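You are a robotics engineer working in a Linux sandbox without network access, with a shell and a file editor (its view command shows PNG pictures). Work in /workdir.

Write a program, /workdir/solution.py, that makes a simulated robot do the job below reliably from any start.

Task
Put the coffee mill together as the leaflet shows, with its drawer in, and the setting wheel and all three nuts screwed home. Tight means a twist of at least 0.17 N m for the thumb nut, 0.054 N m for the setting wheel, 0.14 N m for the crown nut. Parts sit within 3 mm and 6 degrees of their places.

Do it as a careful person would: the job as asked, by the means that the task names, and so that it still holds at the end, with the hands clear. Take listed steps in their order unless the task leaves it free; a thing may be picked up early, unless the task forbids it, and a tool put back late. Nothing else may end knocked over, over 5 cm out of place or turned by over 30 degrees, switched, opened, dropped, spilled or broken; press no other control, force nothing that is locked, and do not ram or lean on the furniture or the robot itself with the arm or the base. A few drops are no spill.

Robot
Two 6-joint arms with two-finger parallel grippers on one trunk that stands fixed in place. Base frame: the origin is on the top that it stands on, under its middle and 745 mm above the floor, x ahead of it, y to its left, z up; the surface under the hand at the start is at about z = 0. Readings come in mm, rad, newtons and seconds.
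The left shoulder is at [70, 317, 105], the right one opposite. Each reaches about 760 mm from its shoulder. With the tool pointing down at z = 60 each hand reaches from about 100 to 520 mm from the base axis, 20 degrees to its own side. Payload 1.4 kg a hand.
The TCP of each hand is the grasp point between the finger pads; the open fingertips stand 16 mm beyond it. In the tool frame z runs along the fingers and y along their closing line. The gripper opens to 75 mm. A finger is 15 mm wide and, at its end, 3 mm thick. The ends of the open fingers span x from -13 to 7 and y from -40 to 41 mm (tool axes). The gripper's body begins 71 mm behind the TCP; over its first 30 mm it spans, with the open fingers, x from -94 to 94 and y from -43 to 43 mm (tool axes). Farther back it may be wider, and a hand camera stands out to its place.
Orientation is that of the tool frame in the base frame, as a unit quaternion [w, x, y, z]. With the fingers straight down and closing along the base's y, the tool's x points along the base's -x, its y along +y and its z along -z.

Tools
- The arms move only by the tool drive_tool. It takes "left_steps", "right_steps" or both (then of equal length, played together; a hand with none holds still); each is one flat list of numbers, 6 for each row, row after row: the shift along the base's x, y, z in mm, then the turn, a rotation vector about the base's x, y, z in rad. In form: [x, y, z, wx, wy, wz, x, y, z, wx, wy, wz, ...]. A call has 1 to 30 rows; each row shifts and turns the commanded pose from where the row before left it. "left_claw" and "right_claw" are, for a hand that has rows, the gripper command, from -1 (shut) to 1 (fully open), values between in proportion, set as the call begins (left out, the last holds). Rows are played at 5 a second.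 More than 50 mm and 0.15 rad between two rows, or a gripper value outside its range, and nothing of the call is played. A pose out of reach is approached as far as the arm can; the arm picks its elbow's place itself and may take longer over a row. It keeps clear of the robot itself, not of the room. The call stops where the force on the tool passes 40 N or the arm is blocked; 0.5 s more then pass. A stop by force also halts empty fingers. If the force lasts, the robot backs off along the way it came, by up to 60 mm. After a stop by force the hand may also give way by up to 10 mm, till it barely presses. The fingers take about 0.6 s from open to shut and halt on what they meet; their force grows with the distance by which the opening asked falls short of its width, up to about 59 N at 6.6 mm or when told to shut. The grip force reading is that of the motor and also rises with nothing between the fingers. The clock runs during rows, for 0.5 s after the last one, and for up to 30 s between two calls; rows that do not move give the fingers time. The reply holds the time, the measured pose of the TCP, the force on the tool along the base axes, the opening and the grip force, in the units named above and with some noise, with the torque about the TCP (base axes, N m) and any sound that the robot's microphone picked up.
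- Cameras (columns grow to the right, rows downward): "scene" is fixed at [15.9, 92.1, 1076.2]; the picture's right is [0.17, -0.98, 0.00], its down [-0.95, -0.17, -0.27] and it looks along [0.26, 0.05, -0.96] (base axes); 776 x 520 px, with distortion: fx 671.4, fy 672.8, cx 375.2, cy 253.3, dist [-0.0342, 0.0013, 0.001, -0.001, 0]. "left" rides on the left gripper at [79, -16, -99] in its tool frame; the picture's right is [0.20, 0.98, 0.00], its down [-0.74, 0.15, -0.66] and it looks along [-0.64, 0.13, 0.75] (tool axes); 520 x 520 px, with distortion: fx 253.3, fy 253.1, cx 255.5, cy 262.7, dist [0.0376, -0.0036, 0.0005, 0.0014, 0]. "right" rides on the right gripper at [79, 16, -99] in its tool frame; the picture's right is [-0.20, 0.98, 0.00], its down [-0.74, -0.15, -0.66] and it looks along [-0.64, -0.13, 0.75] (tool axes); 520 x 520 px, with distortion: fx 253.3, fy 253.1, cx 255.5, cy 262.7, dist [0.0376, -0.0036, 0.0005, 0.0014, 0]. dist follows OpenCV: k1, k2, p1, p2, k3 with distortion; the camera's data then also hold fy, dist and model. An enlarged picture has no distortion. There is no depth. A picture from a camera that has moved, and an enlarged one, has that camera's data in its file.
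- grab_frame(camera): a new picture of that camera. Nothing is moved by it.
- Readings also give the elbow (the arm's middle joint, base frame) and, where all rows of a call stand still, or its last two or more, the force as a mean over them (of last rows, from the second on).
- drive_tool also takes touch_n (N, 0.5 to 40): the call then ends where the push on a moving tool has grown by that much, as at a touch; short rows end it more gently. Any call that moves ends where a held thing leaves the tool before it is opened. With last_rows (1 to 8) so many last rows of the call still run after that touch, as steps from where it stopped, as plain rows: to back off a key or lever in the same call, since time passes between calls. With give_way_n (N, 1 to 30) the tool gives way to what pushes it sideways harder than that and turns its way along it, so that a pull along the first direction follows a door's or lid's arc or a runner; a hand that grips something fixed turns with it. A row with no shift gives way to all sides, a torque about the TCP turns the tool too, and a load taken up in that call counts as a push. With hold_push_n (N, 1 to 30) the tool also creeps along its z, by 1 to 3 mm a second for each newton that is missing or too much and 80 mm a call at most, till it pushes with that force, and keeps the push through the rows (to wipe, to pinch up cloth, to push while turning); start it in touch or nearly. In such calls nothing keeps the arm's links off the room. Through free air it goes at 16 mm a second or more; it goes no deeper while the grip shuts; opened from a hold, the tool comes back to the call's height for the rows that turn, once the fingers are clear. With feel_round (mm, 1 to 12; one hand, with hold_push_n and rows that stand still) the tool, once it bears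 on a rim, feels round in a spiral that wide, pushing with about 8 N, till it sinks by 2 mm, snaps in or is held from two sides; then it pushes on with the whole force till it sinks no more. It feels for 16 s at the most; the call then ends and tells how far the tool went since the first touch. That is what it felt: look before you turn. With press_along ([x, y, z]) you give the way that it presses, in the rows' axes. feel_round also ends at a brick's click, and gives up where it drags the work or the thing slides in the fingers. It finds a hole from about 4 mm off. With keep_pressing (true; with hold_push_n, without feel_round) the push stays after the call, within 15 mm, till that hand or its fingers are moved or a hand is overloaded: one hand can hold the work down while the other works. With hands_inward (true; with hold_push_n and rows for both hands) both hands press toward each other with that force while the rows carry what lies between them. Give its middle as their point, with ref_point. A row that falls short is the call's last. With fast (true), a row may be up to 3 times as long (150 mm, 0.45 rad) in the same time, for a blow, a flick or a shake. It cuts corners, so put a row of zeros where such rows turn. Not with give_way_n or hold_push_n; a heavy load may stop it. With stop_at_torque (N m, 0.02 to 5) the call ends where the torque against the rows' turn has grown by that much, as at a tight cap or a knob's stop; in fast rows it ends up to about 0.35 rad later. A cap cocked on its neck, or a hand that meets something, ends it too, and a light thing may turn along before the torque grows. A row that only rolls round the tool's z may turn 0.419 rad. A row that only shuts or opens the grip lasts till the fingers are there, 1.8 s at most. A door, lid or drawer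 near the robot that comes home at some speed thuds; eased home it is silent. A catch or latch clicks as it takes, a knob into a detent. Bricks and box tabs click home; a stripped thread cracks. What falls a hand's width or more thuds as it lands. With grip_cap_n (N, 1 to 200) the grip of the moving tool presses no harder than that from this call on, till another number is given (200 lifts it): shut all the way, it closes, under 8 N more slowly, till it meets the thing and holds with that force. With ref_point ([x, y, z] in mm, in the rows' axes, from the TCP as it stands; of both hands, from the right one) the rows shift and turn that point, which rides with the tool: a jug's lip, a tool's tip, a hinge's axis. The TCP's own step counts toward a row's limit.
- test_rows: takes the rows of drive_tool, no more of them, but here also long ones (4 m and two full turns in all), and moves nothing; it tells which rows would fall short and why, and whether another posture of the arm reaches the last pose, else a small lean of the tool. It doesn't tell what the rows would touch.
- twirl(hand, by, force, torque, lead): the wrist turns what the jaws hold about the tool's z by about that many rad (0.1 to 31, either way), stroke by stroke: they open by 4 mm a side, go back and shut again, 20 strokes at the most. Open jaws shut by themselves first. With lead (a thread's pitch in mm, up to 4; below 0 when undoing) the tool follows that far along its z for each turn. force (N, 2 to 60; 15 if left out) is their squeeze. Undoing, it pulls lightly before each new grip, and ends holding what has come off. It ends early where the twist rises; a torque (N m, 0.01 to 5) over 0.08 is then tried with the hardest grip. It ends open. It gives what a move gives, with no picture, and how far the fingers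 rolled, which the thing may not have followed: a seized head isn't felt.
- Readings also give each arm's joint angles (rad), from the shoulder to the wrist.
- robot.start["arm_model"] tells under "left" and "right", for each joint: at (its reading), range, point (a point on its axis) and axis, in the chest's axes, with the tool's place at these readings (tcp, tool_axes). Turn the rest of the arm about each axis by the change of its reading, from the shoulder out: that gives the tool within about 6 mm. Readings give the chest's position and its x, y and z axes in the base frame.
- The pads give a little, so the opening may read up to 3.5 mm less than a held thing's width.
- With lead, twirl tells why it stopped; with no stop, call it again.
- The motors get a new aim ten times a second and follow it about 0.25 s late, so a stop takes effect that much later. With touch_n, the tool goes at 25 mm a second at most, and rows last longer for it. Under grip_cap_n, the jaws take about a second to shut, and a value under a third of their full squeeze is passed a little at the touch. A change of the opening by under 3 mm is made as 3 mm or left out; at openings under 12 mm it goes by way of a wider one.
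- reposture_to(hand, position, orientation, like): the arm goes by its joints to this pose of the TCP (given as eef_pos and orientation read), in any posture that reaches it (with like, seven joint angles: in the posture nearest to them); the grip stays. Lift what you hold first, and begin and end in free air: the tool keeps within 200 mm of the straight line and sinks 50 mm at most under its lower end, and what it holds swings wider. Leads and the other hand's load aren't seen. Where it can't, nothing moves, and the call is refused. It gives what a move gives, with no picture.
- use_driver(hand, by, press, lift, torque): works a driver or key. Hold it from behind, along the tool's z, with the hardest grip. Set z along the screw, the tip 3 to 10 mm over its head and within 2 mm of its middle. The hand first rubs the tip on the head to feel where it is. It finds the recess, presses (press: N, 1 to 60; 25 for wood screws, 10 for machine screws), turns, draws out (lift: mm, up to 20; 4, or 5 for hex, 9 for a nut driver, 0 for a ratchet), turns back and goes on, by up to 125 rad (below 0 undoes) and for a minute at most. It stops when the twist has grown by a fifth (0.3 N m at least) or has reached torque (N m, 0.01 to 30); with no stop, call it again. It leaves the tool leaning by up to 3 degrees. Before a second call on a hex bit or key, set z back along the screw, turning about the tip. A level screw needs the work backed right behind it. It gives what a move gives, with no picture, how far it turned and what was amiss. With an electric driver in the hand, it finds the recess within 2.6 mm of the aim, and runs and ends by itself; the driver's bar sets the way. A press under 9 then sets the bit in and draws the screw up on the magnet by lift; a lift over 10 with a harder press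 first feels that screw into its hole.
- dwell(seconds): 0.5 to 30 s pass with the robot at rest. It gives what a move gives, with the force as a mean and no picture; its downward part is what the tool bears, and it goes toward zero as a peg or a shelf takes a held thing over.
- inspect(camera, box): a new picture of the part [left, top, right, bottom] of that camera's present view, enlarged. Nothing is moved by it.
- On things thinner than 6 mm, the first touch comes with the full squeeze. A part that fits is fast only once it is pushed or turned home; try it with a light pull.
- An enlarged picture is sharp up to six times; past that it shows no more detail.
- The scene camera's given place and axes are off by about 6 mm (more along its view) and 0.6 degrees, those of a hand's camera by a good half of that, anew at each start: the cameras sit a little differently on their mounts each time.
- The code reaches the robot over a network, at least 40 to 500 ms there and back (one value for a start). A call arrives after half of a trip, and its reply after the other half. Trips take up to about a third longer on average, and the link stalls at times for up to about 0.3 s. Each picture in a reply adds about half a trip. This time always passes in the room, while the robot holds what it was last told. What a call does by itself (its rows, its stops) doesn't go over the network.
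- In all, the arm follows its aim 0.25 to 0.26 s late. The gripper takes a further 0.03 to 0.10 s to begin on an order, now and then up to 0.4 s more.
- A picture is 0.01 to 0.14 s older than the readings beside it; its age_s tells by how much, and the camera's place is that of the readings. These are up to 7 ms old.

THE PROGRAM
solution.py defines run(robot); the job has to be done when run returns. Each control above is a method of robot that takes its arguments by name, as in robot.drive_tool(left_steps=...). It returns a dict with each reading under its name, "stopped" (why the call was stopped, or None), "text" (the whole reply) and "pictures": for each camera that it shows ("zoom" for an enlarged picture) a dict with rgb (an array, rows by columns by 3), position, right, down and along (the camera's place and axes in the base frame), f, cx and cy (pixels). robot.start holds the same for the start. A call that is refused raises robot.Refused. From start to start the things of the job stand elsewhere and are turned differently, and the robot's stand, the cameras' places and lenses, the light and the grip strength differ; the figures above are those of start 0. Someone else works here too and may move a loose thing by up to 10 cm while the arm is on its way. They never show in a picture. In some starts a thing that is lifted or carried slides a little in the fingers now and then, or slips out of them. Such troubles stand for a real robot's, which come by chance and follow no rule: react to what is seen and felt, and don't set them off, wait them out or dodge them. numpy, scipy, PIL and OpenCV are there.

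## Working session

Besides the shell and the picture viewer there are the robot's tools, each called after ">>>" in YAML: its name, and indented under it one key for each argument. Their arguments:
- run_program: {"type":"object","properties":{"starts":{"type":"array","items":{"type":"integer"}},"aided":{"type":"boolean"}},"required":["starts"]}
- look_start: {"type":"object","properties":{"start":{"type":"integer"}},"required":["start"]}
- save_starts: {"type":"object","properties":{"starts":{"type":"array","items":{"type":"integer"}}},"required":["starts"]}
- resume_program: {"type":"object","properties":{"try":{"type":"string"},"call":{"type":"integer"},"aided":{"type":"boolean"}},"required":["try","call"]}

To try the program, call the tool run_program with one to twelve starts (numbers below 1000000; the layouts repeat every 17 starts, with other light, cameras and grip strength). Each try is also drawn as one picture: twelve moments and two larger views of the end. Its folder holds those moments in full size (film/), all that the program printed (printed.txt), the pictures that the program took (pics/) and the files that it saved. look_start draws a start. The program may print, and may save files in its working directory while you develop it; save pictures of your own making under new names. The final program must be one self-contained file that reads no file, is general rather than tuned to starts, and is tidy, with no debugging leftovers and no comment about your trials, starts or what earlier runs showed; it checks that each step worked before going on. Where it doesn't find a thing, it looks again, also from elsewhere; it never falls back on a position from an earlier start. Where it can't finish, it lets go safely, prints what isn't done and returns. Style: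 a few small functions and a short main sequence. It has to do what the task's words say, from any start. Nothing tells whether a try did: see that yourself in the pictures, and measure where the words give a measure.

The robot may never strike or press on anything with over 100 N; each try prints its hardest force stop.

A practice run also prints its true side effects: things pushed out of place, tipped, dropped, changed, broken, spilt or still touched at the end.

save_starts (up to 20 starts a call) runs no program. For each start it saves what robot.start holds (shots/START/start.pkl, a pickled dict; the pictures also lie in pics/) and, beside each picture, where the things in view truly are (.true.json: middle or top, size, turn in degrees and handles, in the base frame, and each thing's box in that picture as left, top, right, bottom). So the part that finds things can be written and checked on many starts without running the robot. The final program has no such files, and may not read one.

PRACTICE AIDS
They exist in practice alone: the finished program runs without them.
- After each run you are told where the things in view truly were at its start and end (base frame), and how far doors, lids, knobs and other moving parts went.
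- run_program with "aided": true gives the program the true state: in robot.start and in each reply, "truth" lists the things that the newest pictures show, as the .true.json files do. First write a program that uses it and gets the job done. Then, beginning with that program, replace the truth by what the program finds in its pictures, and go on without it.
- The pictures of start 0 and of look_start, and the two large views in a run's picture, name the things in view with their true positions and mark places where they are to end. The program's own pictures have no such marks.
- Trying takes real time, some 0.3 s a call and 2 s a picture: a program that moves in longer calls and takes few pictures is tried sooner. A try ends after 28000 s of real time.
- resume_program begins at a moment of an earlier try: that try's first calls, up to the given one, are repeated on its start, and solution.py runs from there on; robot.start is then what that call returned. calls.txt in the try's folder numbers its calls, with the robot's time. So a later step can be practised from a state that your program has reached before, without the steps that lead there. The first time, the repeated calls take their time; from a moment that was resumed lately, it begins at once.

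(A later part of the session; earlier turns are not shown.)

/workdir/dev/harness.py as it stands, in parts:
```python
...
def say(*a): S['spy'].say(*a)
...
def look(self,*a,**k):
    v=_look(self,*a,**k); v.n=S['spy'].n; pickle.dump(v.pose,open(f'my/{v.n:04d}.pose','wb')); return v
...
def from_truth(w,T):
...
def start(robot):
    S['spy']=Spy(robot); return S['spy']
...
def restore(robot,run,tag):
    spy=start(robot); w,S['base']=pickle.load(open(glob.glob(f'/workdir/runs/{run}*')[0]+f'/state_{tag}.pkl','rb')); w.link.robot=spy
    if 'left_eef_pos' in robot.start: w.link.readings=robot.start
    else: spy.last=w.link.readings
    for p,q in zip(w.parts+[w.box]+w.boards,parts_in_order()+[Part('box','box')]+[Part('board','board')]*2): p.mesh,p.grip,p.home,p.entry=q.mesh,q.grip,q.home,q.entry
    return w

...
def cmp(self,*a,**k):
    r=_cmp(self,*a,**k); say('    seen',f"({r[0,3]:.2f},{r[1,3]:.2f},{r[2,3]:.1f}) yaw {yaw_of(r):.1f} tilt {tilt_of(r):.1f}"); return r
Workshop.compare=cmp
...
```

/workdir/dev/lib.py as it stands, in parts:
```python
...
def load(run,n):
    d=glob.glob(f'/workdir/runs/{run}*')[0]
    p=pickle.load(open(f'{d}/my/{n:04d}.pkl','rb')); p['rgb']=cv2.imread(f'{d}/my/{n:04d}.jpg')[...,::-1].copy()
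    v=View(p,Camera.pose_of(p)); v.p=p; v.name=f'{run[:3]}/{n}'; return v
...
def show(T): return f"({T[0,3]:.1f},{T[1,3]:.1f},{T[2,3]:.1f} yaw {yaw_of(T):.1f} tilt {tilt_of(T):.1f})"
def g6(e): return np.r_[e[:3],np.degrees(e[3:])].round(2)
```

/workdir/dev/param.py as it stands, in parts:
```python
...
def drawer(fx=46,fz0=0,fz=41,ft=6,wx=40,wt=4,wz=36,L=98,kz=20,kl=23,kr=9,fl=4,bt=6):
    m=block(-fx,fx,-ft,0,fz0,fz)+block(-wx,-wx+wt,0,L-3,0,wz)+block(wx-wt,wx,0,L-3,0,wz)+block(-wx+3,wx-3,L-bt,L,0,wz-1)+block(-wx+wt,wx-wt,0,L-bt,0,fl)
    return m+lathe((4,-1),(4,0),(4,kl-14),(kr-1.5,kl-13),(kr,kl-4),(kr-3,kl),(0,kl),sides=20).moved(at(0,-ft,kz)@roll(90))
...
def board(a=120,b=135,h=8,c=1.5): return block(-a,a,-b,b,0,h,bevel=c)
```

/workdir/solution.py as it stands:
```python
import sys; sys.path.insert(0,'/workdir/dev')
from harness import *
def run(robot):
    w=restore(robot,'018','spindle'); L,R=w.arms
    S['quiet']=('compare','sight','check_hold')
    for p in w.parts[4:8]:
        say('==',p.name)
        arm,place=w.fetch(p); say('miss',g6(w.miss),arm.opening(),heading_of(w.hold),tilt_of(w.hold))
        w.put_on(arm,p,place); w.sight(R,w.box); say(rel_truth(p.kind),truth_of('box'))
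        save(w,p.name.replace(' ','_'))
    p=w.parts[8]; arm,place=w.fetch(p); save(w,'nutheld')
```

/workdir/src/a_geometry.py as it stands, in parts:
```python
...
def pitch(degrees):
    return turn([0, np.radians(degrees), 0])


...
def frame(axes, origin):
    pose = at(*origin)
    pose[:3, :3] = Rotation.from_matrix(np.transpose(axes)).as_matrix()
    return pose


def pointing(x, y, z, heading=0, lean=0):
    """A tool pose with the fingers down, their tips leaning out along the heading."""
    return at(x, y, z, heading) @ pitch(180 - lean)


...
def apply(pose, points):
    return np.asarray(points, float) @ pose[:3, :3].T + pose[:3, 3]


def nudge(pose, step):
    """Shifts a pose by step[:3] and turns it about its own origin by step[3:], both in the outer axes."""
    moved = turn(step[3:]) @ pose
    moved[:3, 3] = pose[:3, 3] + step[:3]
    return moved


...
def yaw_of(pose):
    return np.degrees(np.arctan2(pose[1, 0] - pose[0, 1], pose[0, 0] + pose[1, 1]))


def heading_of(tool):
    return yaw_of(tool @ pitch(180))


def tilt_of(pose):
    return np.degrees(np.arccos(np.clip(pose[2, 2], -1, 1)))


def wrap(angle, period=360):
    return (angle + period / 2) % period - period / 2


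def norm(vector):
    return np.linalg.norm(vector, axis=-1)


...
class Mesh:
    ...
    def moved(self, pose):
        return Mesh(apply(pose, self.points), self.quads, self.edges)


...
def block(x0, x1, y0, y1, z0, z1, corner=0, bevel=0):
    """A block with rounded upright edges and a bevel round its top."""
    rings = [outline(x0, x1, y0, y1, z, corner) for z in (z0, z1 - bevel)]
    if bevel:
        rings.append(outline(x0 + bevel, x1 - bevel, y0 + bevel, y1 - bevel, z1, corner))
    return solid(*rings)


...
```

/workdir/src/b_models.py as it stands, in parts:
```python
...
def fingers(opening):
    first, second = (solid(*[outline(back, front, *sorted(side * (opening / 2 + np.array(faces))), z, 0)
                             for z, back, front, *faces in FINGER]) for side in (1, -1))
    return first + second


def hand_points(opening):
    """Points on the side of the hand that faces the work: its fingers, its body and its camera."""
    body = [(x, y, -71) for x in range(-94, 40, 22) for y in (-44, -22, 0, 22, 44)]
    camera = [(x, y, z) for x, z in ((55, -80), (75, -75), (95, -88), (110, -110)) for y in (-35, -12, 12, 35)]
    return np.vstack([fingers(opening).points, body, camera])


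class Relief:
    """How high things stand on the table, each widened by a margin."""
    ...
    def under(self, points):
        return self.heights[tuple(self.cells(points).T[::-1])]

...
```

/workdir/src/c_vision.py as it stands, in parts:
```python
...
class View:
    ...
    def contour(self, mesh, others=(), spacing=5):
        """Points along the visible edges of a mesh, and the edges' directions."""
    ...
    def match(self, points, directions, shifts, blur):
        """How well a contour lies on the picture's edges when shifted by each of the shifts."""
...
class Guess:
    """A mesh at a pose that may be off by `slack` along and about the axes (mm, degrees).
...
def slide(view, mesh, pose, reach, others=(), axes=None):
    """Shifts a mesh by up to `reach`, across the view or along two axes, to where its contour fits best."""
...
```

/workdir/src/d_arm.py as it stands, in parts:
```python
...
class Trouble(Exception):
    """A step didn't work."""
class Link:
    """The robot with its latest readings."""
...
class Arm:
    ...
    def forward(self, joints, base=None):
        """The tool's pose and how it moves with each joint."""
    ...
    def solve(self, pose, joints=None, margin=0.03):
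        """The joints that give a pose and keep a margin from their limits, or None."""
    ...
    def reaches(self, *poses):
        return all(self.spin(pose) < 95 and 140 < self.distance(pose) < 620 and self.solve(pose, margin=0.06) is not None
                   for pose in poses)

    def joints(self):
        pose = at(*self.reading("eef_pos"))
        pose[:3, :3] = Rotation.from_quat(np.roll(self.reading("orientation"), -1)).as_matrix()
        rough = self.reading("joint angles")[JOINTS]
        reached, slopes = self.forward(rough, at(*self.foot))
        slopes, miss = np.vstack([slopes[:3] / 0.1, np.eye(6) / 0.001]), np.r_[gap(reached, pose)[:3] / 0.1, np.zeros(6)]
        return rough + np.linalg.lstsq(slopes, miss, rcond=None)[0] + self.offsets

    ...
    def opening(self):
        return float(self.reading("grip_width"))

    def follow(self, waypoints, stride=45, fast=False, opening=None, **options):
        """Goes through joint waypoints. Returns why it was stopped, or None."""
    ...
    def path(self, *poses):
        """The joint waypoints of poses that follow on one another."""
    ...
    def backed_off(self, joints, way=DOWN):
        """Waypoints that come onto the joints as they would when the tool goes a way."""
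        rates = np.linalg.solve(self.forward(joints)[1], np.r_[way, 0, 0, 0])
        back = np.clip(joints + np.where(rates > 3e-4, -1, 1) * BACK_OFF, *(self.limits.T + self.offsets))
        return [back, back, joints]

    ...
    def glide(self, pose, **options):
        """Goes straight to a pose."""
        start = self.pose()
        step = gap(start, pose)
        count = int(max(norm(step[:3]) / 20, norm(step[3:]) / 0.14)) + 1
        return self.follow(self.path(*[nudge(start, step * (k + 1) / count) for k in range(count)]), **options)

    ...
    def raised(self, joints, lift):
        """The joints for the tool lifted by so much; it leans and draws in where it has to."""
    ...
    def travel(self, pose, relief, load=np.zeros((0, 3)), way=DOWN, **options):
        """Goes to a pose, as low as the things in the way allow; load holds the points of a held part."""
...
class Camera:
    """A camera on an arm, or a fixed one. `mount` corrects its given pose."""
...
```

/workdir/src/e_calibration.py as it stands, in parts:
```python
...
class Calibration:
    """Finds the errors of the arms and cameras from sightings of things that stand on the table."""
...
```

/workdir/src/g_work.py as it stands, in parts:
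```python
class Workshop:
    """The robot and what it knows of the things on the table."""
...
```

View /workdir/v/a.png

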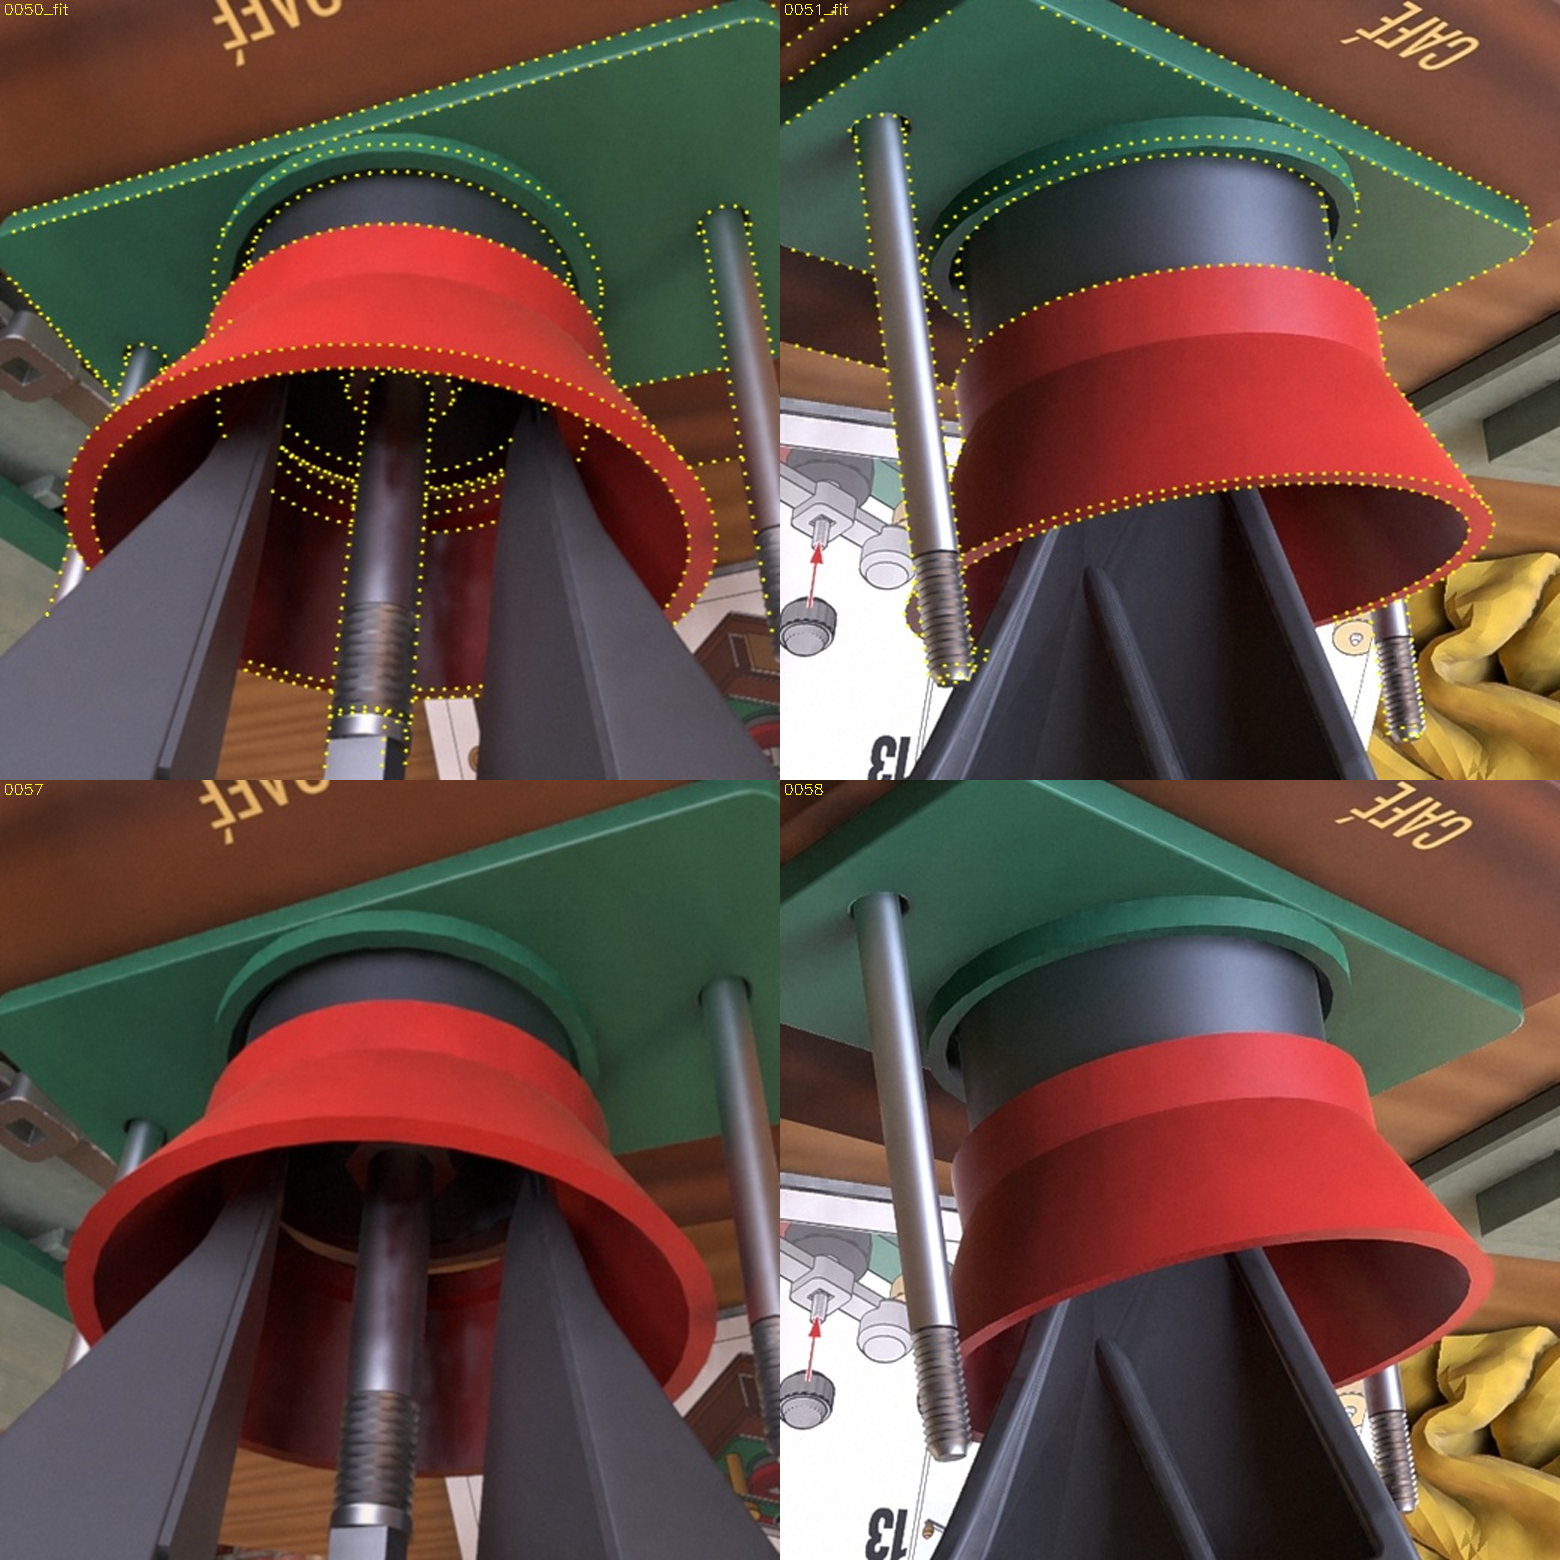

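```bash
cd /workdir; cat > dev/t.py <<'E'
import sys; sys.path.insert(0,'/workdir/dev')
from lib import *
class R: start=pickle.load(open('shots/9/start.pkl','rb'))
w=Workshop(R); L=w.arms[0]
print(np.degrees(L.limits).round(0).tolist())
for z in (140,150,160,170,180,190,200):
    row=[]
    for r in (150,175,200,225,250,275,300,325):
        j=L.solve(pointing(60+r,300,z),margin=-1)
        row.append(np.degrees(np.minimum(j-L.limits[:,0],L.limits[:,1]-j)).min() if j is not None else np.nan)
    print(z,np.round(row,1))
print(np.degrees(L.solve(pointing(60+225,300,160),margin=-1)))
import __main__
for k,v in list(globals().items()): setattr(__main__,k,v)
for f in glob.glob('runs/01[12]*/state_*.pkl'):
    w,_=pickle.load(open(f,'rb'))
    for a in w.arms: print(f,np.degrees(a.offsets).round(1),g6(gap(at(*a.foot),a.base)))
E
OPENBLAS_NUM_THREADS=1 python3 dev/t.py; cat runs/012_start9/solution.py
```

```text
[[-148.0, 173.0], [-88.0, 118.0], [2.0, 175.0], [-88.0, 88.0], [2.0, 178.0], [-118.0, 118.0]]
140 [6.6 8.  8.9 9.2 9.  8.2 6.9 4.8]
150 [4.4 5.8 6.6 6.9 6.7 5.9 4.5 2.4]
160 [ 2.2  3.5  4.4  4.7  4.4  3.6  2.1 -0.1]
170 [-0.   1.3  2.1  2.4  2.1  1.2 -0.3 -2.7]
180 [-2.2 -0.9 -0.2  0.  -0.3 -1.2 -2.9 -5.4]
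190 [-4.4 -3.2 -2.5 -2.3 -2.7 -3.7 -5.5 -8.2]
200 [ -6.6  -5.4  -4.8  -4.7  -5.1  -6.2  -8.2 -11.2]
[ 0.02 -0.24 96.9  83.35 90.    0.01]
runs/012_start9/state_cal.pkl [-0.4  0.6 -1.  -0.4  0.9 -5.3] [ 0.01 -5.62 -2.82 -0.21 -0.92  0.  ]
runs/012_start9/state_cal.pkl [-0.3  1.1  0.1 -0.1  2.  -1.6] [-0.01  5.62  1.08 -0.03 -1.09 -0.  ]
import sys; sys.path.insert(0,'/workdir/dev')
from harness import *
def run(robot):
    spy=start(robot); w=Workshop(spy); L,R=w.arms
    for a in w.arms: w.park(a)
    spy.grab_frame(camera='scene'); from_truth(w,spy.truth); old=[b.pose.copy() for b in w.boards]
    w.calibrate()
    for p in w.parts:
        i=p.kind not in ('drawer','seat','ring','spindle','pillar'); p.pose=w.boards[i].pose@inv(old[i])@p.pose
    for a,c in w.cameras.items(): say(a.side,np.degrees(a.offsets),g6(gap(at(*a.foot),a.base)),g6(gap(np.eye(4),c.mount)))
    say(w.calibration.misses,[show(l.pose) for l in w.calibration.landmarks])
    save(w,'cal')
    w.move_box(L,at(235,105,0,180),100); say('miss',g6(w.miss),show(w.box.pose),truth_of('box'))
    save(w,'box')
    d=w.parts[0]; hold=grasp('drawer',90,25)
    w.take(L,d,hold,45); say('miss',g6(w.miss),L.opening())
    L.shift(z=50); w.check_hold(L,d); say(show(d.pose))
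    place=at(0,-108,2.5)@d.home
    L.travel(at(z=25)@w.box.pose@place@w.hold,130); w.compare(L,d)
    L.aim(w.box.pose@place@w.hold); w.steer(L,d,place,.8); say('miss',g6(w.miss))
    save(w,'drawer0')
    for y,z in ((-85,2),(-50,1),(-10,.7),(2,.7)):
        L.follow(L.path(w.box.pose@at(0,y,z)@d.home@w.hold),stride=12); say(y,g6(gap(w.box.pose@at(0,y,z)@d.home@w.hold,L.pose())),L.reading('force'))
    L.grip(34); L.shift(*w.box.pose[:3,:3]@[0,-15,40]); w.compare(L,d); say(truth_of('drawer'),truth_of('box'))
    d.fitted=True; save(w,'drawer')
```

```bash
cd /workdir; cat > src/f_parts.py <<'E'


# ---------------------------------------------------------------- the job

class Grip:
    """How a kind of part is taken.

    point: where the fingertips take it; width: their opening there, below 0 where they are spread inside it;
    headings: those the tool may have in the part's frame; symmetry: the turn after which the part looks the same;
    leans: those of the tool, the best first; drop: how far over its place it is let go.
    """

    def __init__(self, point, width, headings=range(0, 360, 15), symmetry=15, leans=(15, 20, 25), drop=1.0):
        self.point, self.width, self.headings, self.symmetry = point, width, headings, symmetry
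        self.leans, self.drop = leans, drop

    def hold(self, heading, lean):
        """The tool's pose in the frame of the part."""
        x, y, z = self.point
        return pointing(x, y, z + 0.06 * lean, heading, lean) @ at(-1, 0, -12)


GRIPS = {"box": Grip((0, 0, 57), -30, (90, 270), 360, (0, 10, 20)),
         "drawer": Grip((0, -22, 19), 18, (90,), 360, (25,)),
         "seat": Grip((0, 0, 4.5), 62, (0, 180), 180, (10, 20), 2),
         "ring": Grip((0, 0, 11), 52, leans=(12, 18)),
         "spindle": Grip((0, 0, 46), 10, range(0, 360, 90), 90),
         "hopper": Grip((0, 0, 6), -36, drop=2),
         "pillar": Grip((0, 0, 40), 14, drop=12),
         "bridge": Grip((0, 0, 3), 20, (0, 180), 180),
         "nut": Grip((0, 0, 6.5), 25, leans=(0, 10, 20)),
         "washer": Grip((0, 0, 4), 22, drop=6),
         "wheel": Grip((0, 0, 5.5), 34, leans=(0, 10, 20)),
         "crank": Grip((0, 0, 5), 20, (0, 180), 360),
         "crown": Grip((0, 0, 7), 22, leans=(8, 20))}


class Part:
    """A thing on the table, at `pose`, or on the mill, at `place` in the box's frame.

    home: where it belongs there; entries: the heights at which it may catch on its way; mate: what it goes onto;
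    lead: the pitch of its thread.
    """

    def __init__(self, name, kind, home=None, entries=(), mate=None, lead=0):
        self.name, self.kind, self.mesh, self.grip = name, kind, MESHES[kind], GRIPS.get(kind)
        self.home, self.entries, self.mate, self.lead = home, entries, mate, lead
        self.pose = self.place = None

    def over(self, place):
        """Where the part is lined up before it goes to a place."""
        return at(0, -112, 3) @ place if self.kind == "drawer" else at(z=self.entries[0] + 3.5 - place[2, 3]) @ place


def parts_in_order():
    seat = Part("burr seat", "seat", at(z=62), [137.5])
    ring = Part("burr ring", "ring", at(z=67), [70.5], seat)
    spindle = Part("spindle", "spindle", at(z=69), [79], seat)
    return [Part("drawer", "drawer", at(0, -60, 10)), seat, ring, spindle,
            Part("hopper", "hopper", at(z=81), [87], ring),
            Part("first pillar", "pillar", at(-50, 0, 67), [137.5]),
            Part("second pillar", "pillar", at(50, 0, 67), [137.5]),
            Part("bridge", "bridge", at(z=117.7), [162, 150, 140.5, 137.5], spindle),
            Part("first thumb nut", "nut", at(-50, 0, 123.7), [137.5], lead=1),
            Part("second thumb nut", "nut", at(50, 0, 123.7), [137.5], lead=1),
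            Part("thrust washer", "washer", at(z=123.7), [162, 150, 140.5], spindle),
            Part("setting wheel", "wheel", at(z=127.7), [162, 150, 140.5], spindle, 1.5),
            Part("crank", "crank", at(z=140.5), [162, 150], spindle),
            Part("crown nut", "crown", at(z=149.3), [162], spindle, 1)]
E
cat > src/g_work.py <<'E'


class Workshop:
    """The robot and what it knows of the things on the table."""

    def __init__(self, robot):
        self.link = Link(robot)
        self.arms = [Arm(self.link, side) for side in ("left", "right")]
        self.cameras = {arm: Camera(self.link, arm.side, arm) for arm in self.arms}
        self.scene = Camera(self.link, "scene")
        self.box, self.parts = Part("box", "box"), parts_in_order()
        self.boards = [Part("board", "board"), Part("board", "board")]
        self.dice = np.random.default_rng(1)

    def mill(self, *but):
        return sum((part.mesh.moved(part.place) for part in self.parts if part.place is not None and part not in but),
                   self.box.mesh)

    def hands(self):
        return [mesh for arm in self.arms for mesh in arm.meshes()]

    def things(self, *but):
        """The meshes of the mill and the loose parts where they stand, but for some."""
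        meshes = [part.mesh.moved(part.pose) for part in self.parts if part.pose is not None and part not in but]
        return meshes + ([] if self.box in but else [self.mill(*but).moved(self.box.pose)])

    def others(self, *but):
        return self.hands() + self.things(*but)

    def relief(self, margin, *but):
        return Relief([TRUNK, *self.things(*but), *[board.mesh.moved(board.pose) for board in self.boards]], margin)

    def move(self, arm, pose, part=None, **options):
        """Takes a hand to a pose, with a part if it holds one."""
        load = apply(inv(self.hold), part.mesh.points) if part else np.zeros((0, 3))
        arm.travel(pose, self.relief(21, part), load, **options)

    def other(self, arm):
        return self.arms[arm is self.arms[0]]

    def park(self, arm):
        side = np.sign(arm.foot[1])
        self.move(arm, pointing(*(arm.foot + [20, side * 250]), 170, side * 85, 20), opening=FULL_OPENING)

    def withdraw(self, arm, point):
        """Takes a hand out of the way if it is near a point."""
        if norm(apply(arm.pose(), hand_points(0))[:, :2] - point[:2]).min() < 200:
            self.move(arm, at(*arm.foot, 0, np.sign(arm.foot[1]) * 35) @ pointing(220, 0, 170, 0, 20), opening=FULL_OPENING)

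    def calibrate(self):
        calibration = self.calibration = Calibration([*self.cameras.values(), self.scene], [self.box, *self.boards])
        for arm, camera in self.cameras.items():
            near, far = sorted(self.boards, key=lambda board: arm.distance(board.pose))
            stations = [(near, 0, 12, 185), (near, 55, 12, 160), (near, -55, 22, 160), (near, 0, 0, 130),
                        (self.box, 0, 12, 190), (self.box, 60, 20, 185), (self.box, -60, 15, 175), (self.box, 0, 45, 200),
                        (far, 0, 20, 150), (far, 40, 5, 120)]
            for number, (thing, spin, lean, height) in enumerate(stations):
                bearing = arm.bearing(thing.pose)
                ahead = height * np.tan(np.radians(min(lean, 30) + 25)) * 0.6
                goal = at(*thing.pose[:2, 3], height, bearing + spin) @ pointing(-ahead, 0, 0, 0, lean)
                while (arm.solve(goal, margin=0.08) is None or not 150 < arm.distance(goal) < 450
                       or self.relief(20).depth(apply(goal, hand_points(62))) > -15):
                    goal[:2, 3] += 0.05 * (apply(at(*arm.foot, 0, bearing), [240, 0, 0])[:2] - goal[:2, 3])
                    goal[2, 3] += 0.05 * (165 - goal[2, 3])
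                    goal = goal @ pitch(-0.3)
                self.move(arm, goal, opening=(62, 30)[number == 1])
                if number < 2:
                    view = camera.look(apply(arm.pose(), [[0, -42, 25], [0, 42, 25], [0, 0, -25]]))
                    mesh, pose = fingers(arm.opening()), arm.pose()
                    found = fit([view], [Guess(mesh, slide(view, mesh, pose, 7), [5, 5, 5, 1, 1, 1])], [PALM.moved(pose)],
                                (16, 8, 4, 3))
                    calibration.add(camera, view, None, found)
                view = camera.look(apply(thing.pose, thing.mesh.points), 35)
                others = self.others(thing)
                guess = Guess(thing.mesh, slide(view, thing.mesh, thing.pose, 50, others), [15, 15, 15, 5, 5, 5])
                found = fit([view], [guess], others, (18, 10, 5, 3, 3))
                if found.support > 0.55:
                    calibration.add(camera, view, thing, found)
            self.park(arm)

    def sight(self, arm, part, reach=20):
        """Looks at a thing that stands about where it is thought to be."""
        mesh = self.mill() if part is self.box else part.mesh
        view, others = self.cameras[arm].look(apply(part.pose, mesh.points), reach), self.others(part)
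        guess = Guess(mesh, slide(view, mesh, part.pose, reach, others, np.eye(4)), [5, 5, 1.5, 0.2, 0.2, 6])
        if fit([view], [guess], others, (12, 6, 4, 3)).support < 0.5:
            raise Trouble(f"the {part.name} isn't where it was")
        part.pose = at(*guess.pose[:2, 3], guess.pose[2, 3], yaw_of(guess.pose))

    def watch(self, arm, across, target=None):
        """Takes a hand to where its camera sees the mill at about right angles to a heading."""
        target = self.box.pose if target is None else target
        stands = [at(*target[:2, 3], 0, heading) @ pointing(-distance, 0, 190, 0, 45)
                  for heading in range(0, 360, 15) for distance in (170, 210, 250)]
        stands = [pose for pose in stands if 160 < arm.distance(pose) < 420 and pose[0, 3] < 400 and arm.spin(pose) < 75
                  and min(norm(apply(pose, hand_points(0))[:, :2])) > 80]
        stands.sort(key=lambda pose: abs(abs(wrap(heading_of(pose) - across)) - 90) + 0.1 * norm((pose - target)[:2, 3])
                    + max(arm.spin(pose) - 40, 0))
        stand = next(pose for pose in stands if arm.solve(pose) is not None)
        if norm(gap(arm.pose(), stand)[:3]) > 25:
            self.move(arm, stand, opening=FULL_OPENING)
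        self.sight(arm, self.box)
        self.skew = np.eye(4)

    def holds(self, arm, part, pose, relief):
        """The ways in which an arm can take a part that lies at a pose, the best first."""
        grip = part.grip
        outline = hand_points(abs(grip.width) + 16)
        for lean in grip.leans:
            holds = [grip.hold(heading, lean) for heading in grip.headings]
            for hold in sorted(holds, key=lambda hold: arm.spin(pose @ hold)):
                if (arm.spin(pose @ hold) < 95 and relief.depth(apply(pose @ hold, outline)) < 2
                        and arm.reaches(pose @ hold, at(z=45) @ pose @ hold)):
                    yield hold

    def places(self, arm, part, hold):
        """The part's places in the box's frame that the arm reaches with a hold, the best first."""
        places = [part.home @ at(yaw=yaw) for yaw in range(0, 360, part.grip.symmetry)]
        if part.kind in ("ring", "hopper"):
            places = [part.home @ at(yaw=yaw - heading_of(hold)) for yaw in ((0, 180), (75, 105, 255, 285))[part.kind == "hopper"]]
        for place in sorted(places, key=lambda place: arm.spin(self.box.pose @ place @ hold)):
            if arm.reaches(self.box.pose @ place @ hold) and (part.lead or arm.reaches(self.box.pose @ part.over(place) @ hold)):
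                yield place

    def take(self, arm, part, hold, above=45):
        """Grips a part and lifts it; hold is the tool's pose in the part's frame."""
        width = part.grip.width
        self.move(arm, at(z=above) @ part.pose @ hold, opening=min(width + 16, FULL_OPENING) if width > 0 else 12)
        self.sight(arm, part)
        arm.aim(at(z=above - 10) @ part.pose @ hold)
        self.sight(arm, part, 5)
        arm.follow(arm.backed_off(arm.path(at(z=above - 12) @ part.pose @ hold)[0])
                   + arm.path(*[at(z=z) @ part.pose @ hold for z in np.linspace(above - 12, 0, 4)[1:]]))
        if gap(part.pose @ hold, arm.pose())[2] > 1:
            arm.glide(part.pose @ hold)
        self.miss = gap(part.pose @ hold, arm.pose())
        if abs(arm.grip(0 if width > 0 else 8 - width) - abs(width) + 1) > 3:
            raise Trouble(f"the fingers missed the {part.name}")
        carried = inv(arm.pose()) @ part.pose
        self.hold = inv(at(0, -apply(carried, part.grip.point)[1]) @ carried)
        arm.shift(z=30)
        self.check_hold(arm, part)

    def release(self, arm, part):
        width = part.grip.width
        arm.grip(min(width + 10, FULL_OPENING) if width > 0 else 22)

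    def held(self, arm, part, pose=None):
        pose = arm.pose() @ inv(self.hold) if pose is None else pose
        return Guess(part.mesh, pose, [1.5, 0.7, 1.5, 1, 3, 2], arm.pose()[:3, :3])

    def check_hold(self, arm, part):
        pose, others = arm.pose() @ inv(self.hold), self.others(part)
        view = self.cameras[arm].look(apply(pose, part.mesh.points), 10)
        guess = max((fit([view], [self.held(arm, part, start)], others, (14, 7, 4, 3))
                     for start in (pose, slide(view, part.mesh, pose, 8, others))), key=lambda guess: guess.support)
        self.hold, part.pose = inv(guess.pose) @ arm.pose(), guess.pose
        return guess

    def both_look(self, arm, points):
        watcher = self.cameras[self.other(arm)]
        own, side = self.cameras[arm].look(points), watcher.look(apply(inv(self.skew), points))
        side.pose = self.skew @ side.pose
        return own, side

    def fit_mill(self, arm, views, part, guess, *loose):
        """Fits a part, the mill and some loose parts of it to both hands' views. Returns the part's pose on the mill."""
        box = Guess(self.mill(part, *loose), self.box.pose, [1.5, 1.5, 1, 0.2, 0.2, 1])
        mates = [Guess(mate.mesh, self.box.pose @ mate.place, [0.5, 0.5, 0.3, 0.3, 0.3, 5]) for mate in loose]
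        fit(views, [guess, box, *mates], self.others(part, self.box), (12, 6, 4, 3))
        self.skew, self.box.pose = views[1].pose @ inv(self.cameras[self.other(arm)].pose()), box.pose
        for mate, found in zip(loose, mates):
            mate.place = inv(box.pose) @ found.pose
        return inv(box.pose) @ guess.pose

    def compare(self, arm, part, around=None):
        """Looks at the held part and the mill with both hands, closely where points of the mill are given.

        Returns the part's pose in the box's frame.
        """
        held, mill = self.held(arm, part), self.mill()
        own, side = self.both_look(arm, np.vstack([apply(held.pose, part.mesh.points),
                                                   apply(self.box.pose, mill.points if around is None else around)]))
        if around is None:
            hand, stand = part.mesh.moved(held.pose) + arm.meshes()[0], mill.moved(self.box.pose)
            shifts = np.mgrid[-9:10:1.5, -9:10:1.5, -6:7:1.5].reshape(3, -1).T
            score = (own.match(*own.contour(stand, [hand, *self.hands()], 9), shifts, 3)
                     + side.match(*side.contour(hand, [stand, *self.other(arm).meshes()], 9), -shifts, 3))
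            shift = at(*shifts[score.argmax()])
            self.box.pose, side.pose = shift @ self.box.pose, shift @ side.pose
        seen = self.fit_mill(arm, [own, side], part, held, *([part.mate] if part.mate and around is not None else []))
        self.hold, part.pose = inv(held.pose) @ arm.pose(), held.pose
        return seen

    def centred(self, part, place, height):
        """A place, moved to a height and onto the axis of the part's mate."""
        place = at(z=height - place[2, 3]) @ place
        if part.mate and height > part.entries[-1] - 1.5:
            place[:2, 3] = apply(part.mate.place, [0, 0, height - part.mate.place[2, 3]])[:2]
        return place

    def steer(self, arm, part, place, around, way=DOWN, tolerance=0.6):
        """Brings the held part to a place in the box's frame; it is to go on a way from there."""
        for attempt in range(9):
            seen = self.compare(arm, part, around if attempt else None)
            place = self.centred(part, place, place[2, 3])
            if part.grip.symmetry == 15:
                place = at(*place[:3, 3], yaw_of(seen))
            miss = gap(place, seen)
            if attempt and norm(np.cross(miss[:3], way)) < tolerance and abs(miss[:3] @ way) < 2 and norm(miss[3:]) < 0.02:
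                return seen
            gain = 0.6 if attempt > 1 and norm(miss[:3]) < 2.5 else 1
            arm.aim(self.box.pose @ nudge(seen, gain * gap(seen, place)) @ self.hold, self.box.pose[:3, :3] @ way)
        return self.compare(arm, part, around)

    def present(self, arm, part, place):
        """Brings the held part over its place, in line with it."""
        over = part.over(place)
        goal = self.box.pose @ over @ self.hold
        outline = np.vstack([apply(goal, hand_points(arm.opening())), apply(self.box.pose @ over, part.mesh.points)])
        above = max(self.relief(10, part).depth(outline) + 12, 8)
        self.move(arm, arm.forward(arm.raised(arm.solve(goal, margin=-0.2), above))[0], part)
        self.watch(self.other(arm), heading_of(arm.pose()))
        if above > 20:
            self.compare(arm, part)
            arm.glide(self.box.pose @ at(z=above - 8) @ over @ self.hold)
            arm.glide(self.box.pose @ at(z=6) @ over @ self.hold)
        around = apply(over, part.mesh.points * [1, 1, 0] - [0, 0, 20])
        return self.steer(arm, part, over, around), around

    def lower(self, arm, part, place, seen, around):
        """Lowers the held part to its place; where it catches, it is lifted and tried a little to the side."""
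        end, owed, catches = place[2, 3] + part.grip.drop, 0, 0
        while seen[2, 3] > end + 1.5:
            height = seen[2, 3]
            ledge = max((entry for entry in part.entries if entry < height + 1.5), default=None)
            bottom = max(end, height - 25 if ledge is None else ledge - 5 if height < ledge + 5 else ledge + 3)
            miss = gap(seen, self.centred(part, place, height)) * [1, 1, 0, 1, 1, part.grip.symmetry > 15]
            if owed > 3:
                if (catches := catches + 1) > 12 or ledge is None and catches > 3:
                    raise Trouble(f"the {part.name} doesn't go down")
                miss[:2] = 0.7 * miss[:2] + self.dice.normal(0, 0.1 * min(catches, 6), 2)
                goal = self.box.pose @ at(z=owed) @ nudge(seen, miss) @ self.hold
                arm.follow([arm.raised(arm.joints(), owed + 8)] + arm.backed_off(arm.path(at(z=2) @ goal)[0])
                           + arm.path(at(z=bottom - height) @ goal), stride=10)
            else:
                arm.glide(self.box.pose @ at(z=bottom - height + owed) @ nudge(seen, 0.5 * miss) @ self.hold, stride=10)
            seen = self.compare(arm, part, around)
            owed = seen[2, 3] - bottom
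        return seen

    def examine(self, arm, part):
        """Looks where a part sits on the mill. Returns how far that is from its home, or None if it isn't seen."""
        guess = Guess(part.mesh, self.box.pose @ part.place, [1.5, 1.5, 2, 3, 3, 3])
        views = self.both_look(arm, apply(guess.pose, np.vstack([part.mesh.points, part.mesh.points - [0, 0, 20]])))
        part.place = self.fit_mill(arm, views, part, guess)
        return gap(part.home, part.place) if guess.support > 0.4 else None

    def put_on(self, arm, part, place):
        seen = self.lower(arm, part, place, *self.present(arm, part, place))
        self.release(arm, part)
        part.place, part.pose = at(*place[:3, 3], yaw_of(seen)), None
        arm.follow([arm.raised(arm.joints(), lift) for lift in (20, 45)])
        return self.examine(arm, part)

    def slide_in(self, arm, drawer):
        inward = self.box.pose[:3, :3] @ [0, 1, 0]
        self.take(arm, drawer, next(self.holds(arm, drawer, drawer.pose, self.relief(6, drawer))))
        self.move(arm, self.box.pose @ drawer.over(drawer.home) @ self.hold, drawer, way=inward)
        self.watch(self.other(arm), heading_of(arm.pose()), self.box.pose @ at(0, -100))
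        self.steer(arm, drawer, drawer.over(drawer.home), block(-66, 66, -85, 0, 0, 62).points, (0, 1, 0))
        start = arm.pose()
        for depth, sink in ((20, 0), (60, 1), (100, 2), (114, 2)):
            arm.glide(at(*inward * depth) @ at(z=-sink) @ start, stride=12)
            seen = self.compare(arm, drawer, self.box.mesh.points)
        self.release(arm, drawer)
        drawer.place, drawer.pose = seen, None
        arm.shift(*inward * -15 + [0, 0, 40])
        return self.examine(arm, drawer)

    def swing(self, arm, centre, hold, angles, lead=0.0):
        """The joint waypoints that turn a held part about the upright through its centre."""
        return arm.path(*[at(*centre) @ at(z=lead * angle / 360, yaw=angle) @ hold for angle in angles])

    def plan(self, arm, part, pose, relief):
        """A hold and a place with which an arm can take a part from a pose to the mill, or None."""
        return next(((hold, place) for hold in self.holds(arm, part, pose, relief)
                     if not part.lead or 180 - tilt_of(hold) < part.grip.leans[0] + 1
                     for place in self.places(arm, part, hold)), None)

    def pass_on(self, part, giver, taker):
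        """Puts a part on a free spot of the table that both arms reach."""
        relief, wide = self.relief(6, part), self.relief(24, part)
        spots = [at(x, y, 0, yaw) for x in range(120, 400, 15) for y in range(-150, 151, 15) for yaw in range(0, 360, 30)]
        for hold in self.holds(giver, part, part.pose, relief):
            for spot in sorted(spots, key=lambda spot: max(arm.distance(spot) for arm in self.arms) + giver.spin(spot @ hold)):
                if (not wide.under(apply(spot, part.mesh.points)).any() and giver.reaches(spot @ hold)
                        and relief.depth(apply(spot @ hold, hand_points(abs(part.grip.width) + 16))) < 2
                        and self.plan(taker, part, spot, relief)):
                    self.withdraw(taker, spot[:3, 3])
                    self.take(giver, part, hold)
                    self.move(giver, at(z=12) @ spot @ self.hold, part)
                    self.check_hold(giver, part)
                    giver.glide(spot @ self.hold, stride=6)
                    part.pose = spot
                    self.release(giver, part)
                    giver.shift(z=50)
                    return
        raise Trouble(f"there is no room to pass on the {part.name}")

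    def fetch(self, part):
        """Takes up a part. Returns the arm that holds it and the place that it is to go to."""
        near, far = sorted(self.arms, key=lambda arm: arm.distance(self.box.pose))
        for arm in (near, far) if not part.lead else (near,):
            if plan := self.plan(arm, part, part.pose, self.relief(6, part)):
                break
        else:
            self.pass_on(part, far, near)
            arm, plan = near, self.plan(near, part, part.pose, self.relief(6, part))
        self.withdraw(self.other(arm), part.pose[:3, 3])
        self.take(arm, part, plan[0])
        self.withdraw(self.other(arm), self.box.pose[:3, 3]) if arm is not getattr(self, "last", arm) else None
        self.last = arm
        return arm, plan[1]

    def box_holds(self, stand, relief):
        """The arms and holds with which the box can be slid to a stand."""
        poses = [nudge(self.box.pose, gap(self.box.pose, stand) * share) for share in np.linspace(1, 0, 7)]
        foot = np.mgrid[-72:73:12, -87:70:12, 0:1].reshape(3, -1).T
        if any(relief.under(apply(pose, foot)).any() for pose in poses[:-2]):
            return
        for lean in self.box.grip.leans:
            for arm in sorted(self.arms, key=lambda arm: arm.distance(stand)):
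                for heading in self.box.grip.headings:
                    hold = self.box.grip.hold(heading, lean)
                    if arm.reaches(*[pose @ hold for pose in poses[::2]]):
                        yield arm, hold

    def move_box(self, cost, suits):
        """Slides the box, with the fingers spread in its hole, to the cheapest stand that suits."""
        stands = [at(x, y, 0, yaw) for x in range(170, 400, 15) for y in range(-180, 181, 15) for yaw in range(0, 360, 10)]
        relief = self.relief(12, self.box)
        stand, arm, hold = next((stand, *way) for stand in sorted(stands, key=cost) if suits(stand)
                                for way in self.box_holds(stand, relief))
        self.withdraw(self.other(arm), stand[:3, 3])
        self.move(arm, arm.forward(arm.raised(arm.solve(self.box.pose @ hold), 95))[0], opening=10)
        self.sight(arm, self.box)
        arm.follow(arm.backed_off(arm.raised(arm.solve(self.box.pose @ hold), 80))
                   + arm.path(*[at(z=z) @ self.box.pose @ hold for z in (50, 25, 0)]), stride=25)
        arm.grip(36)
        step = gap(self.box.pose, stand) * [1, 1, 0, 0, 0, 1]
        hold = inv(self.box.pose) @ arm.pose()
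        arm.follow(arm.path(*[nudge(self.box.pose, step * k / 8) @ hold for k in range(1, 9)]), stride=20)
        self.box.pose = arm.pose() @ inv(hold)
        self.box.pose = at(*self.box.pose[:2, 3], 0, yaw_of(self.box.pose))
        arm.grip(10)
        arm.follow([arm.raised(arm.joints(), lift) for lift in (30, 60, 100)])
        self.sight(arm, self.box)

    def make_way(self, arm, drawer):
        """Stands the box where an arm can slide the drawer in."""
        hold, relief = drawer.grip.hold(90, 25), self.relief(15, self.box, drawer)
        ends = [drawer.over(drawer.home) @ hold, drawer.home @ hold]
        outline = np.vstack([apply(ends[0], hand_points(35)), apply(drawer.over(drawer.home), drawer.mesh.points)])

        def cost(stand):
            step = gap(self.box.pose, stand)
            return (norm(step[:2]) + 60 * abs(step[5])
                    + sum(3 * max(arm.spin(stand @ end) - 55, 0) + 2 * max(abs(arm.distance(stand @ end) - 310) - 90, 0)
                          for end in ends))

        self.move_box(cost, lambda stand: relief.depth(apply(stand, outline)) < -2 and arm.reaches(*[stand @ end for end in ends]))

    def draw_near(self):
        """Stands the box where an arm can work over it with upright fingers."""
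        def cost(stand):
            near, far = sorted(self.arms, key=lambda arm: arm.distance(stand))
            slant = abs(wrap(yaw_of(stand) - near.bearing(stand), 180))
            return (5 * max(abs(near.distance(stand) - 225) - 10, 0) + 0.5 * far.distance(stand) + abs(slant - 50)
                    + 0.1 * norm(gap(self.box.pose, stand) * [1, 1, 0, 0, 0, 150]))

        self.move_box(cost, lambda stand: norm(stand[:2, 3]) > 235)
E
python3 - <<'E'
import re
p='/workdir/dev/harness.py'; s=open(p).read()
s=s.replace("p.mesh,p.grip,p.home,p.entry=q.mesh,q.grip,q.home,q.entry","p.mesh,p.grip,p.home,p.entries,p.lead=q.mesh,q.grip,q.home,q.entries,q.lead")
s=s.replace("""say('    seen',f"({r[0,3]:.2f},{r[1,3]:.2f},{r[2,3]:.1f}) yaw {yaw_of(r):.1f} tilt {tilt_of(r):.1f}")""","""m=a[1].mate; say('    seen',f"({r[0,3]:.2f},{r[1,3]:.2f},{r[2,3]:.1f}) yaw {yaw_of(r):.1f} tilt {tilt_of(r):.1f}",*([m.place[:3,3]] if m else []))""")
open(p,'w').write(s)
E
cat > dev/t.py <<'E'
import sys,time; sys.path.insert(0,'/workdir/dev')
from harness import *
class Stop(Exception): pass
for n in range(17):
    class R: start=pickle.load(open(f'shots/{n}/start.pkl','rb'))
    w=Workshop(R); L,Rr=w.arms
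    T=json.load(open(glob.glob(f'shots/{n}/pics/*scene.true.json')[0])); T=T if isinstance(T,list) else T['things']
    try: from_truth(w,T)
    except Exception as e: print(n,'truth',e); continue
    def mb(cost,suits):
        t=time.time()
        stands = [at(x, y, 0, yaw) for x in range(170, 400, 15) for y in range(-180, 181, 15) for yaw in range(0, 360, 10)]
        relief = w.relief(12, w.box)
        stand, arm, hold = next((stand, *way) for stand in sorted(stands, key=cost) if suits(stand) for way in w.box_holds(stand, relief))
        print('  ',show(stand),arm.side,round(180-tilt_of(hold)),round(cost(stand)),f'{time.time()-t:.0f}s',end=''); w.box.pose=stand
    w.move_box=mb
    print(n,show(w.box.pose),end='')
    w.make_way(L,w.parts[0]); w.parts[0].place=w.parts[0].home; w.parts[0].pose=None; w.draw_near()
    near,far=sorted(w.arms,key=lambda a:a.distance(w.box.pose))
    o=''
    for p in w.parts[1:]:
        if p.pose is None: o+='?'; continue
        rel=w.relief(6,p); o+=' '+p.kind[:3]+':'+''.join(a.side[0] for a in w.arms if w.plan(a,p,p.pose,rel))
    print('\n     ',o,flush=True)
E
OPENBLAS_NUM_THREADS=1 timeout 550 python3 dev/t.py
```

```text
0 (342.2,205.5,0.0 yaw -58.0 tilt 0.0)   (395.0,165.0,0.0 yaw -80.0 tilt 0.0) left 0 107 1s   (200.0,135.0,0.0 yaw -100.0 tilt 0.0) left 0 249 1s
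       sea:l rin:l spi:l hop:r pil:l pil:l bri:r nut: nut: was:lr whe: cra:l cro:
1 (402.8,-83.5,0.0 yaw -66.0 tilt 0.0)   (380.0,-60.0,0.0 yaw -120.0 tilt 0.0) right 0 91 1s   (200.0,-135.0,0.0 yaw -80.0 tilt 0.0) right 0 251 1s
       sea:l rin:l spi:l hop:r pil:l pil: bri:r nut:r? was:r whe:r cra: cro:r
2 (300.5,181.6,0.0 yaw -93.0 tilt 0.0)   (380.0,120.0,0.0 yaw -90.0 tilt 0.0) left 0 111 1s   (200.0,135.0,0.0 yaw -100.0 tilt 0.0) left 0 247 1s
       sea:l rin:l spi:l hop:r pil:l pil:l bri:lr nut: nut: was:lr whe: cra:l cro:
3 (388.0,198.8,0.0 yaw -71.0 tilt 0.0)   (395.0,165.0,0.0 yaw -80.0 tilt 0.0) left 0 61 1s   (200.0,135.0,0.0 yaw -100.0 tilt 0.0) left 0 249 1s
       sea:l rin:l spi:l hop:r pil:l pil:l bri:lr nut: nut: was:lr whe: cra:l cro:
4 (387.4,211.2,0.0 yaw -60.0 tilt 0.0)   (395.0,165.0,0.0 yaw -80.0 tilt 0.0) left 0 85 1s   (200.0,135.0,0.0 yaw -100.0 tilt 0.0) left 0 249 1s
       sea:l rin:l spi:l hop:r pil:l pil:l bri:lr nut: nut: was:lr whe: cra:l cro:
5 (330.5,194.1,0.0 yaw -96.0 tilt 0.0)   (380.0,120.0,0.0 yaw -90.0 tilt 0.0) left 0 103 1s   (200.0,135.0,0.0 yaw -100.0 tilt 0.0) left 0 247 1s
       sea:l rin:l spi:l hop:r pil:l pil:l bri:lr nut: nut: was:lr whe: cra:l cro:
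6 (385.5,182.1,0.0 yaw -96.0 tilt 0.0)   (395.0,165.0,0.0 yaw -80.0 tilt 0.0) left 0 53 1s   (200.0,135.0,0.0 yaw -100.0 tilt 0.0) left 0 249 1s
       sea:l rin:l spi:l hop:r pil:l pil:l bri:lr nut: nut: was:lr whe: cra:l cro:
7 (385.1,190.5,0.0 yaw -107.0 tilt 0.0)   (395.0,165.0,0.0 yaw -80.0 tilt 0.0) left 0 72 1s   (200.0,135.0,0.0 yaw -100.0 tilt 0.0) left 0 249 1s
       sea:l rin:l spi:l hop:r pil:l pil:l bri:lr nut: nut: was:lr whe: cra:l cro:
8 (309.1,205.6,0.0 yaw -72.0 tilt 0.0)   (395.0,165.0,0.0 yaw -80.0 tilt 0.0) left 0 120 1s   (200.0,135.0,0.0 yaw -100.0 tilt 0.0) left 0 249 1s
       sea:l rin:l spi:l hop:r pil:l pil:l bri:lr nut: nut: was:lr whe: cra:l cro:
9 (306.4,215.5,0.0 yaw -80.0 tilt 0.0)   (395.0,165.0,0.0 yaw -80.0 tilt 0.0) left 0 119 1s   (200.0,135.0,0.0 yaw -100.0 tilt 0.0) left 0 249 1s
       sea:l rin:l spi:l hop:r pil:l pil:l bri:lr nut: nut: was:lr whe: cra:l cro:
10 (227.1,206.5,0.0 yaw -73.0 tilt 0.0)   (395.0,165.0,0.0 yaw -80.0 tilt 0.0) left 0 197 1s   (200.0,135.0,0.0 yaw -100.0 tilt 0.0) left 0 249 1s
       sea:l rin:l spi:l hop:r pil:l pil:l bri:lr nut: nut: was:lr whe: cra:l cro:
11 (325.5,-95.9,0.0 yaw -89.0 tilt 0.0)   (335.0,-90.0,0.0 yaw -120.0 tilt 0.0) right 0 45 1s   (215.0,-120.0,0.0 yaw -80.0 tilt 0.0) right 0 255 1s
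       sea:l rin:l spi:l hop:r pil:l pil: bri:r nut:r? was:r whe:r cra:?
12 (341.5,198.6,0.0 yaw -93.0 tilt 0.0)   (395.0,165.0,0.0 yaw -80.0 tilt 0.0) left 0 94 1s   (200.0,135.0,0.0 yaw -100.0 tilt 0.0) left 0 249 1s
       sea:l rin:l spi:l hop:r pil:l pil:l bri:lr nut: nut: was:lr whe: cra:l cro:
13 (358.4,-69.7,0.0 yaw -81.0 tilt 0.0)   (350.0,-75.0,0.0 yaw -120.0 tilt 0.0) right 0 51 1s   (215.0,-120.0,0.0 yaw -80.0 tilt 0.0) right 0 256 1s
       sea:l rin:l spi:l hop:r pil:l pil: bri:r nut:r? was:r whe:r cra: cro:r
14 (204.5,213.0,0.0 yaw -90.0 tilt 0.0)   (380.0,120.0,0.0 yaw -90.0 tilt 0.0) left 0 207 1s   (200.0,135.0,0.0 yaw -100.0 tilt 0.0) left 0 247 1s
       sea:l rin:l spi:l hop:lr pil:l pil:l bri:lr nut:l nut: was:lr whe:l cra:l cro:
15 (361.8,206.3,0.0 yaw -67.0 tilt 0.0)   (395.0,165.0,0.0 yaw -80.0 tilt 0.0) left 0 84 1s   (200.0,135.0,0.0 yaw -100.0 tilt 0.0) left 0 249 1s
       sea:l rin:l spi:l hop:r pil:l pil:l bri:r nut: nut: was:lr whe: cra:l cro:
16 (372.5,182.3,0.0 yaw -95.0 tilt 0.0)   (395.0,165.0,0.0 yaw -80.0 tilt 0.0) left 0 61 1s   (200.0,135.0,0.0 yaw -100.0 tilt 0.0) left 0 249 1s
       sea:l rin:l spi:l hop:r pil:l pil:l bri:lr nut: nut: was:lr whe: cra:l cro:
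```

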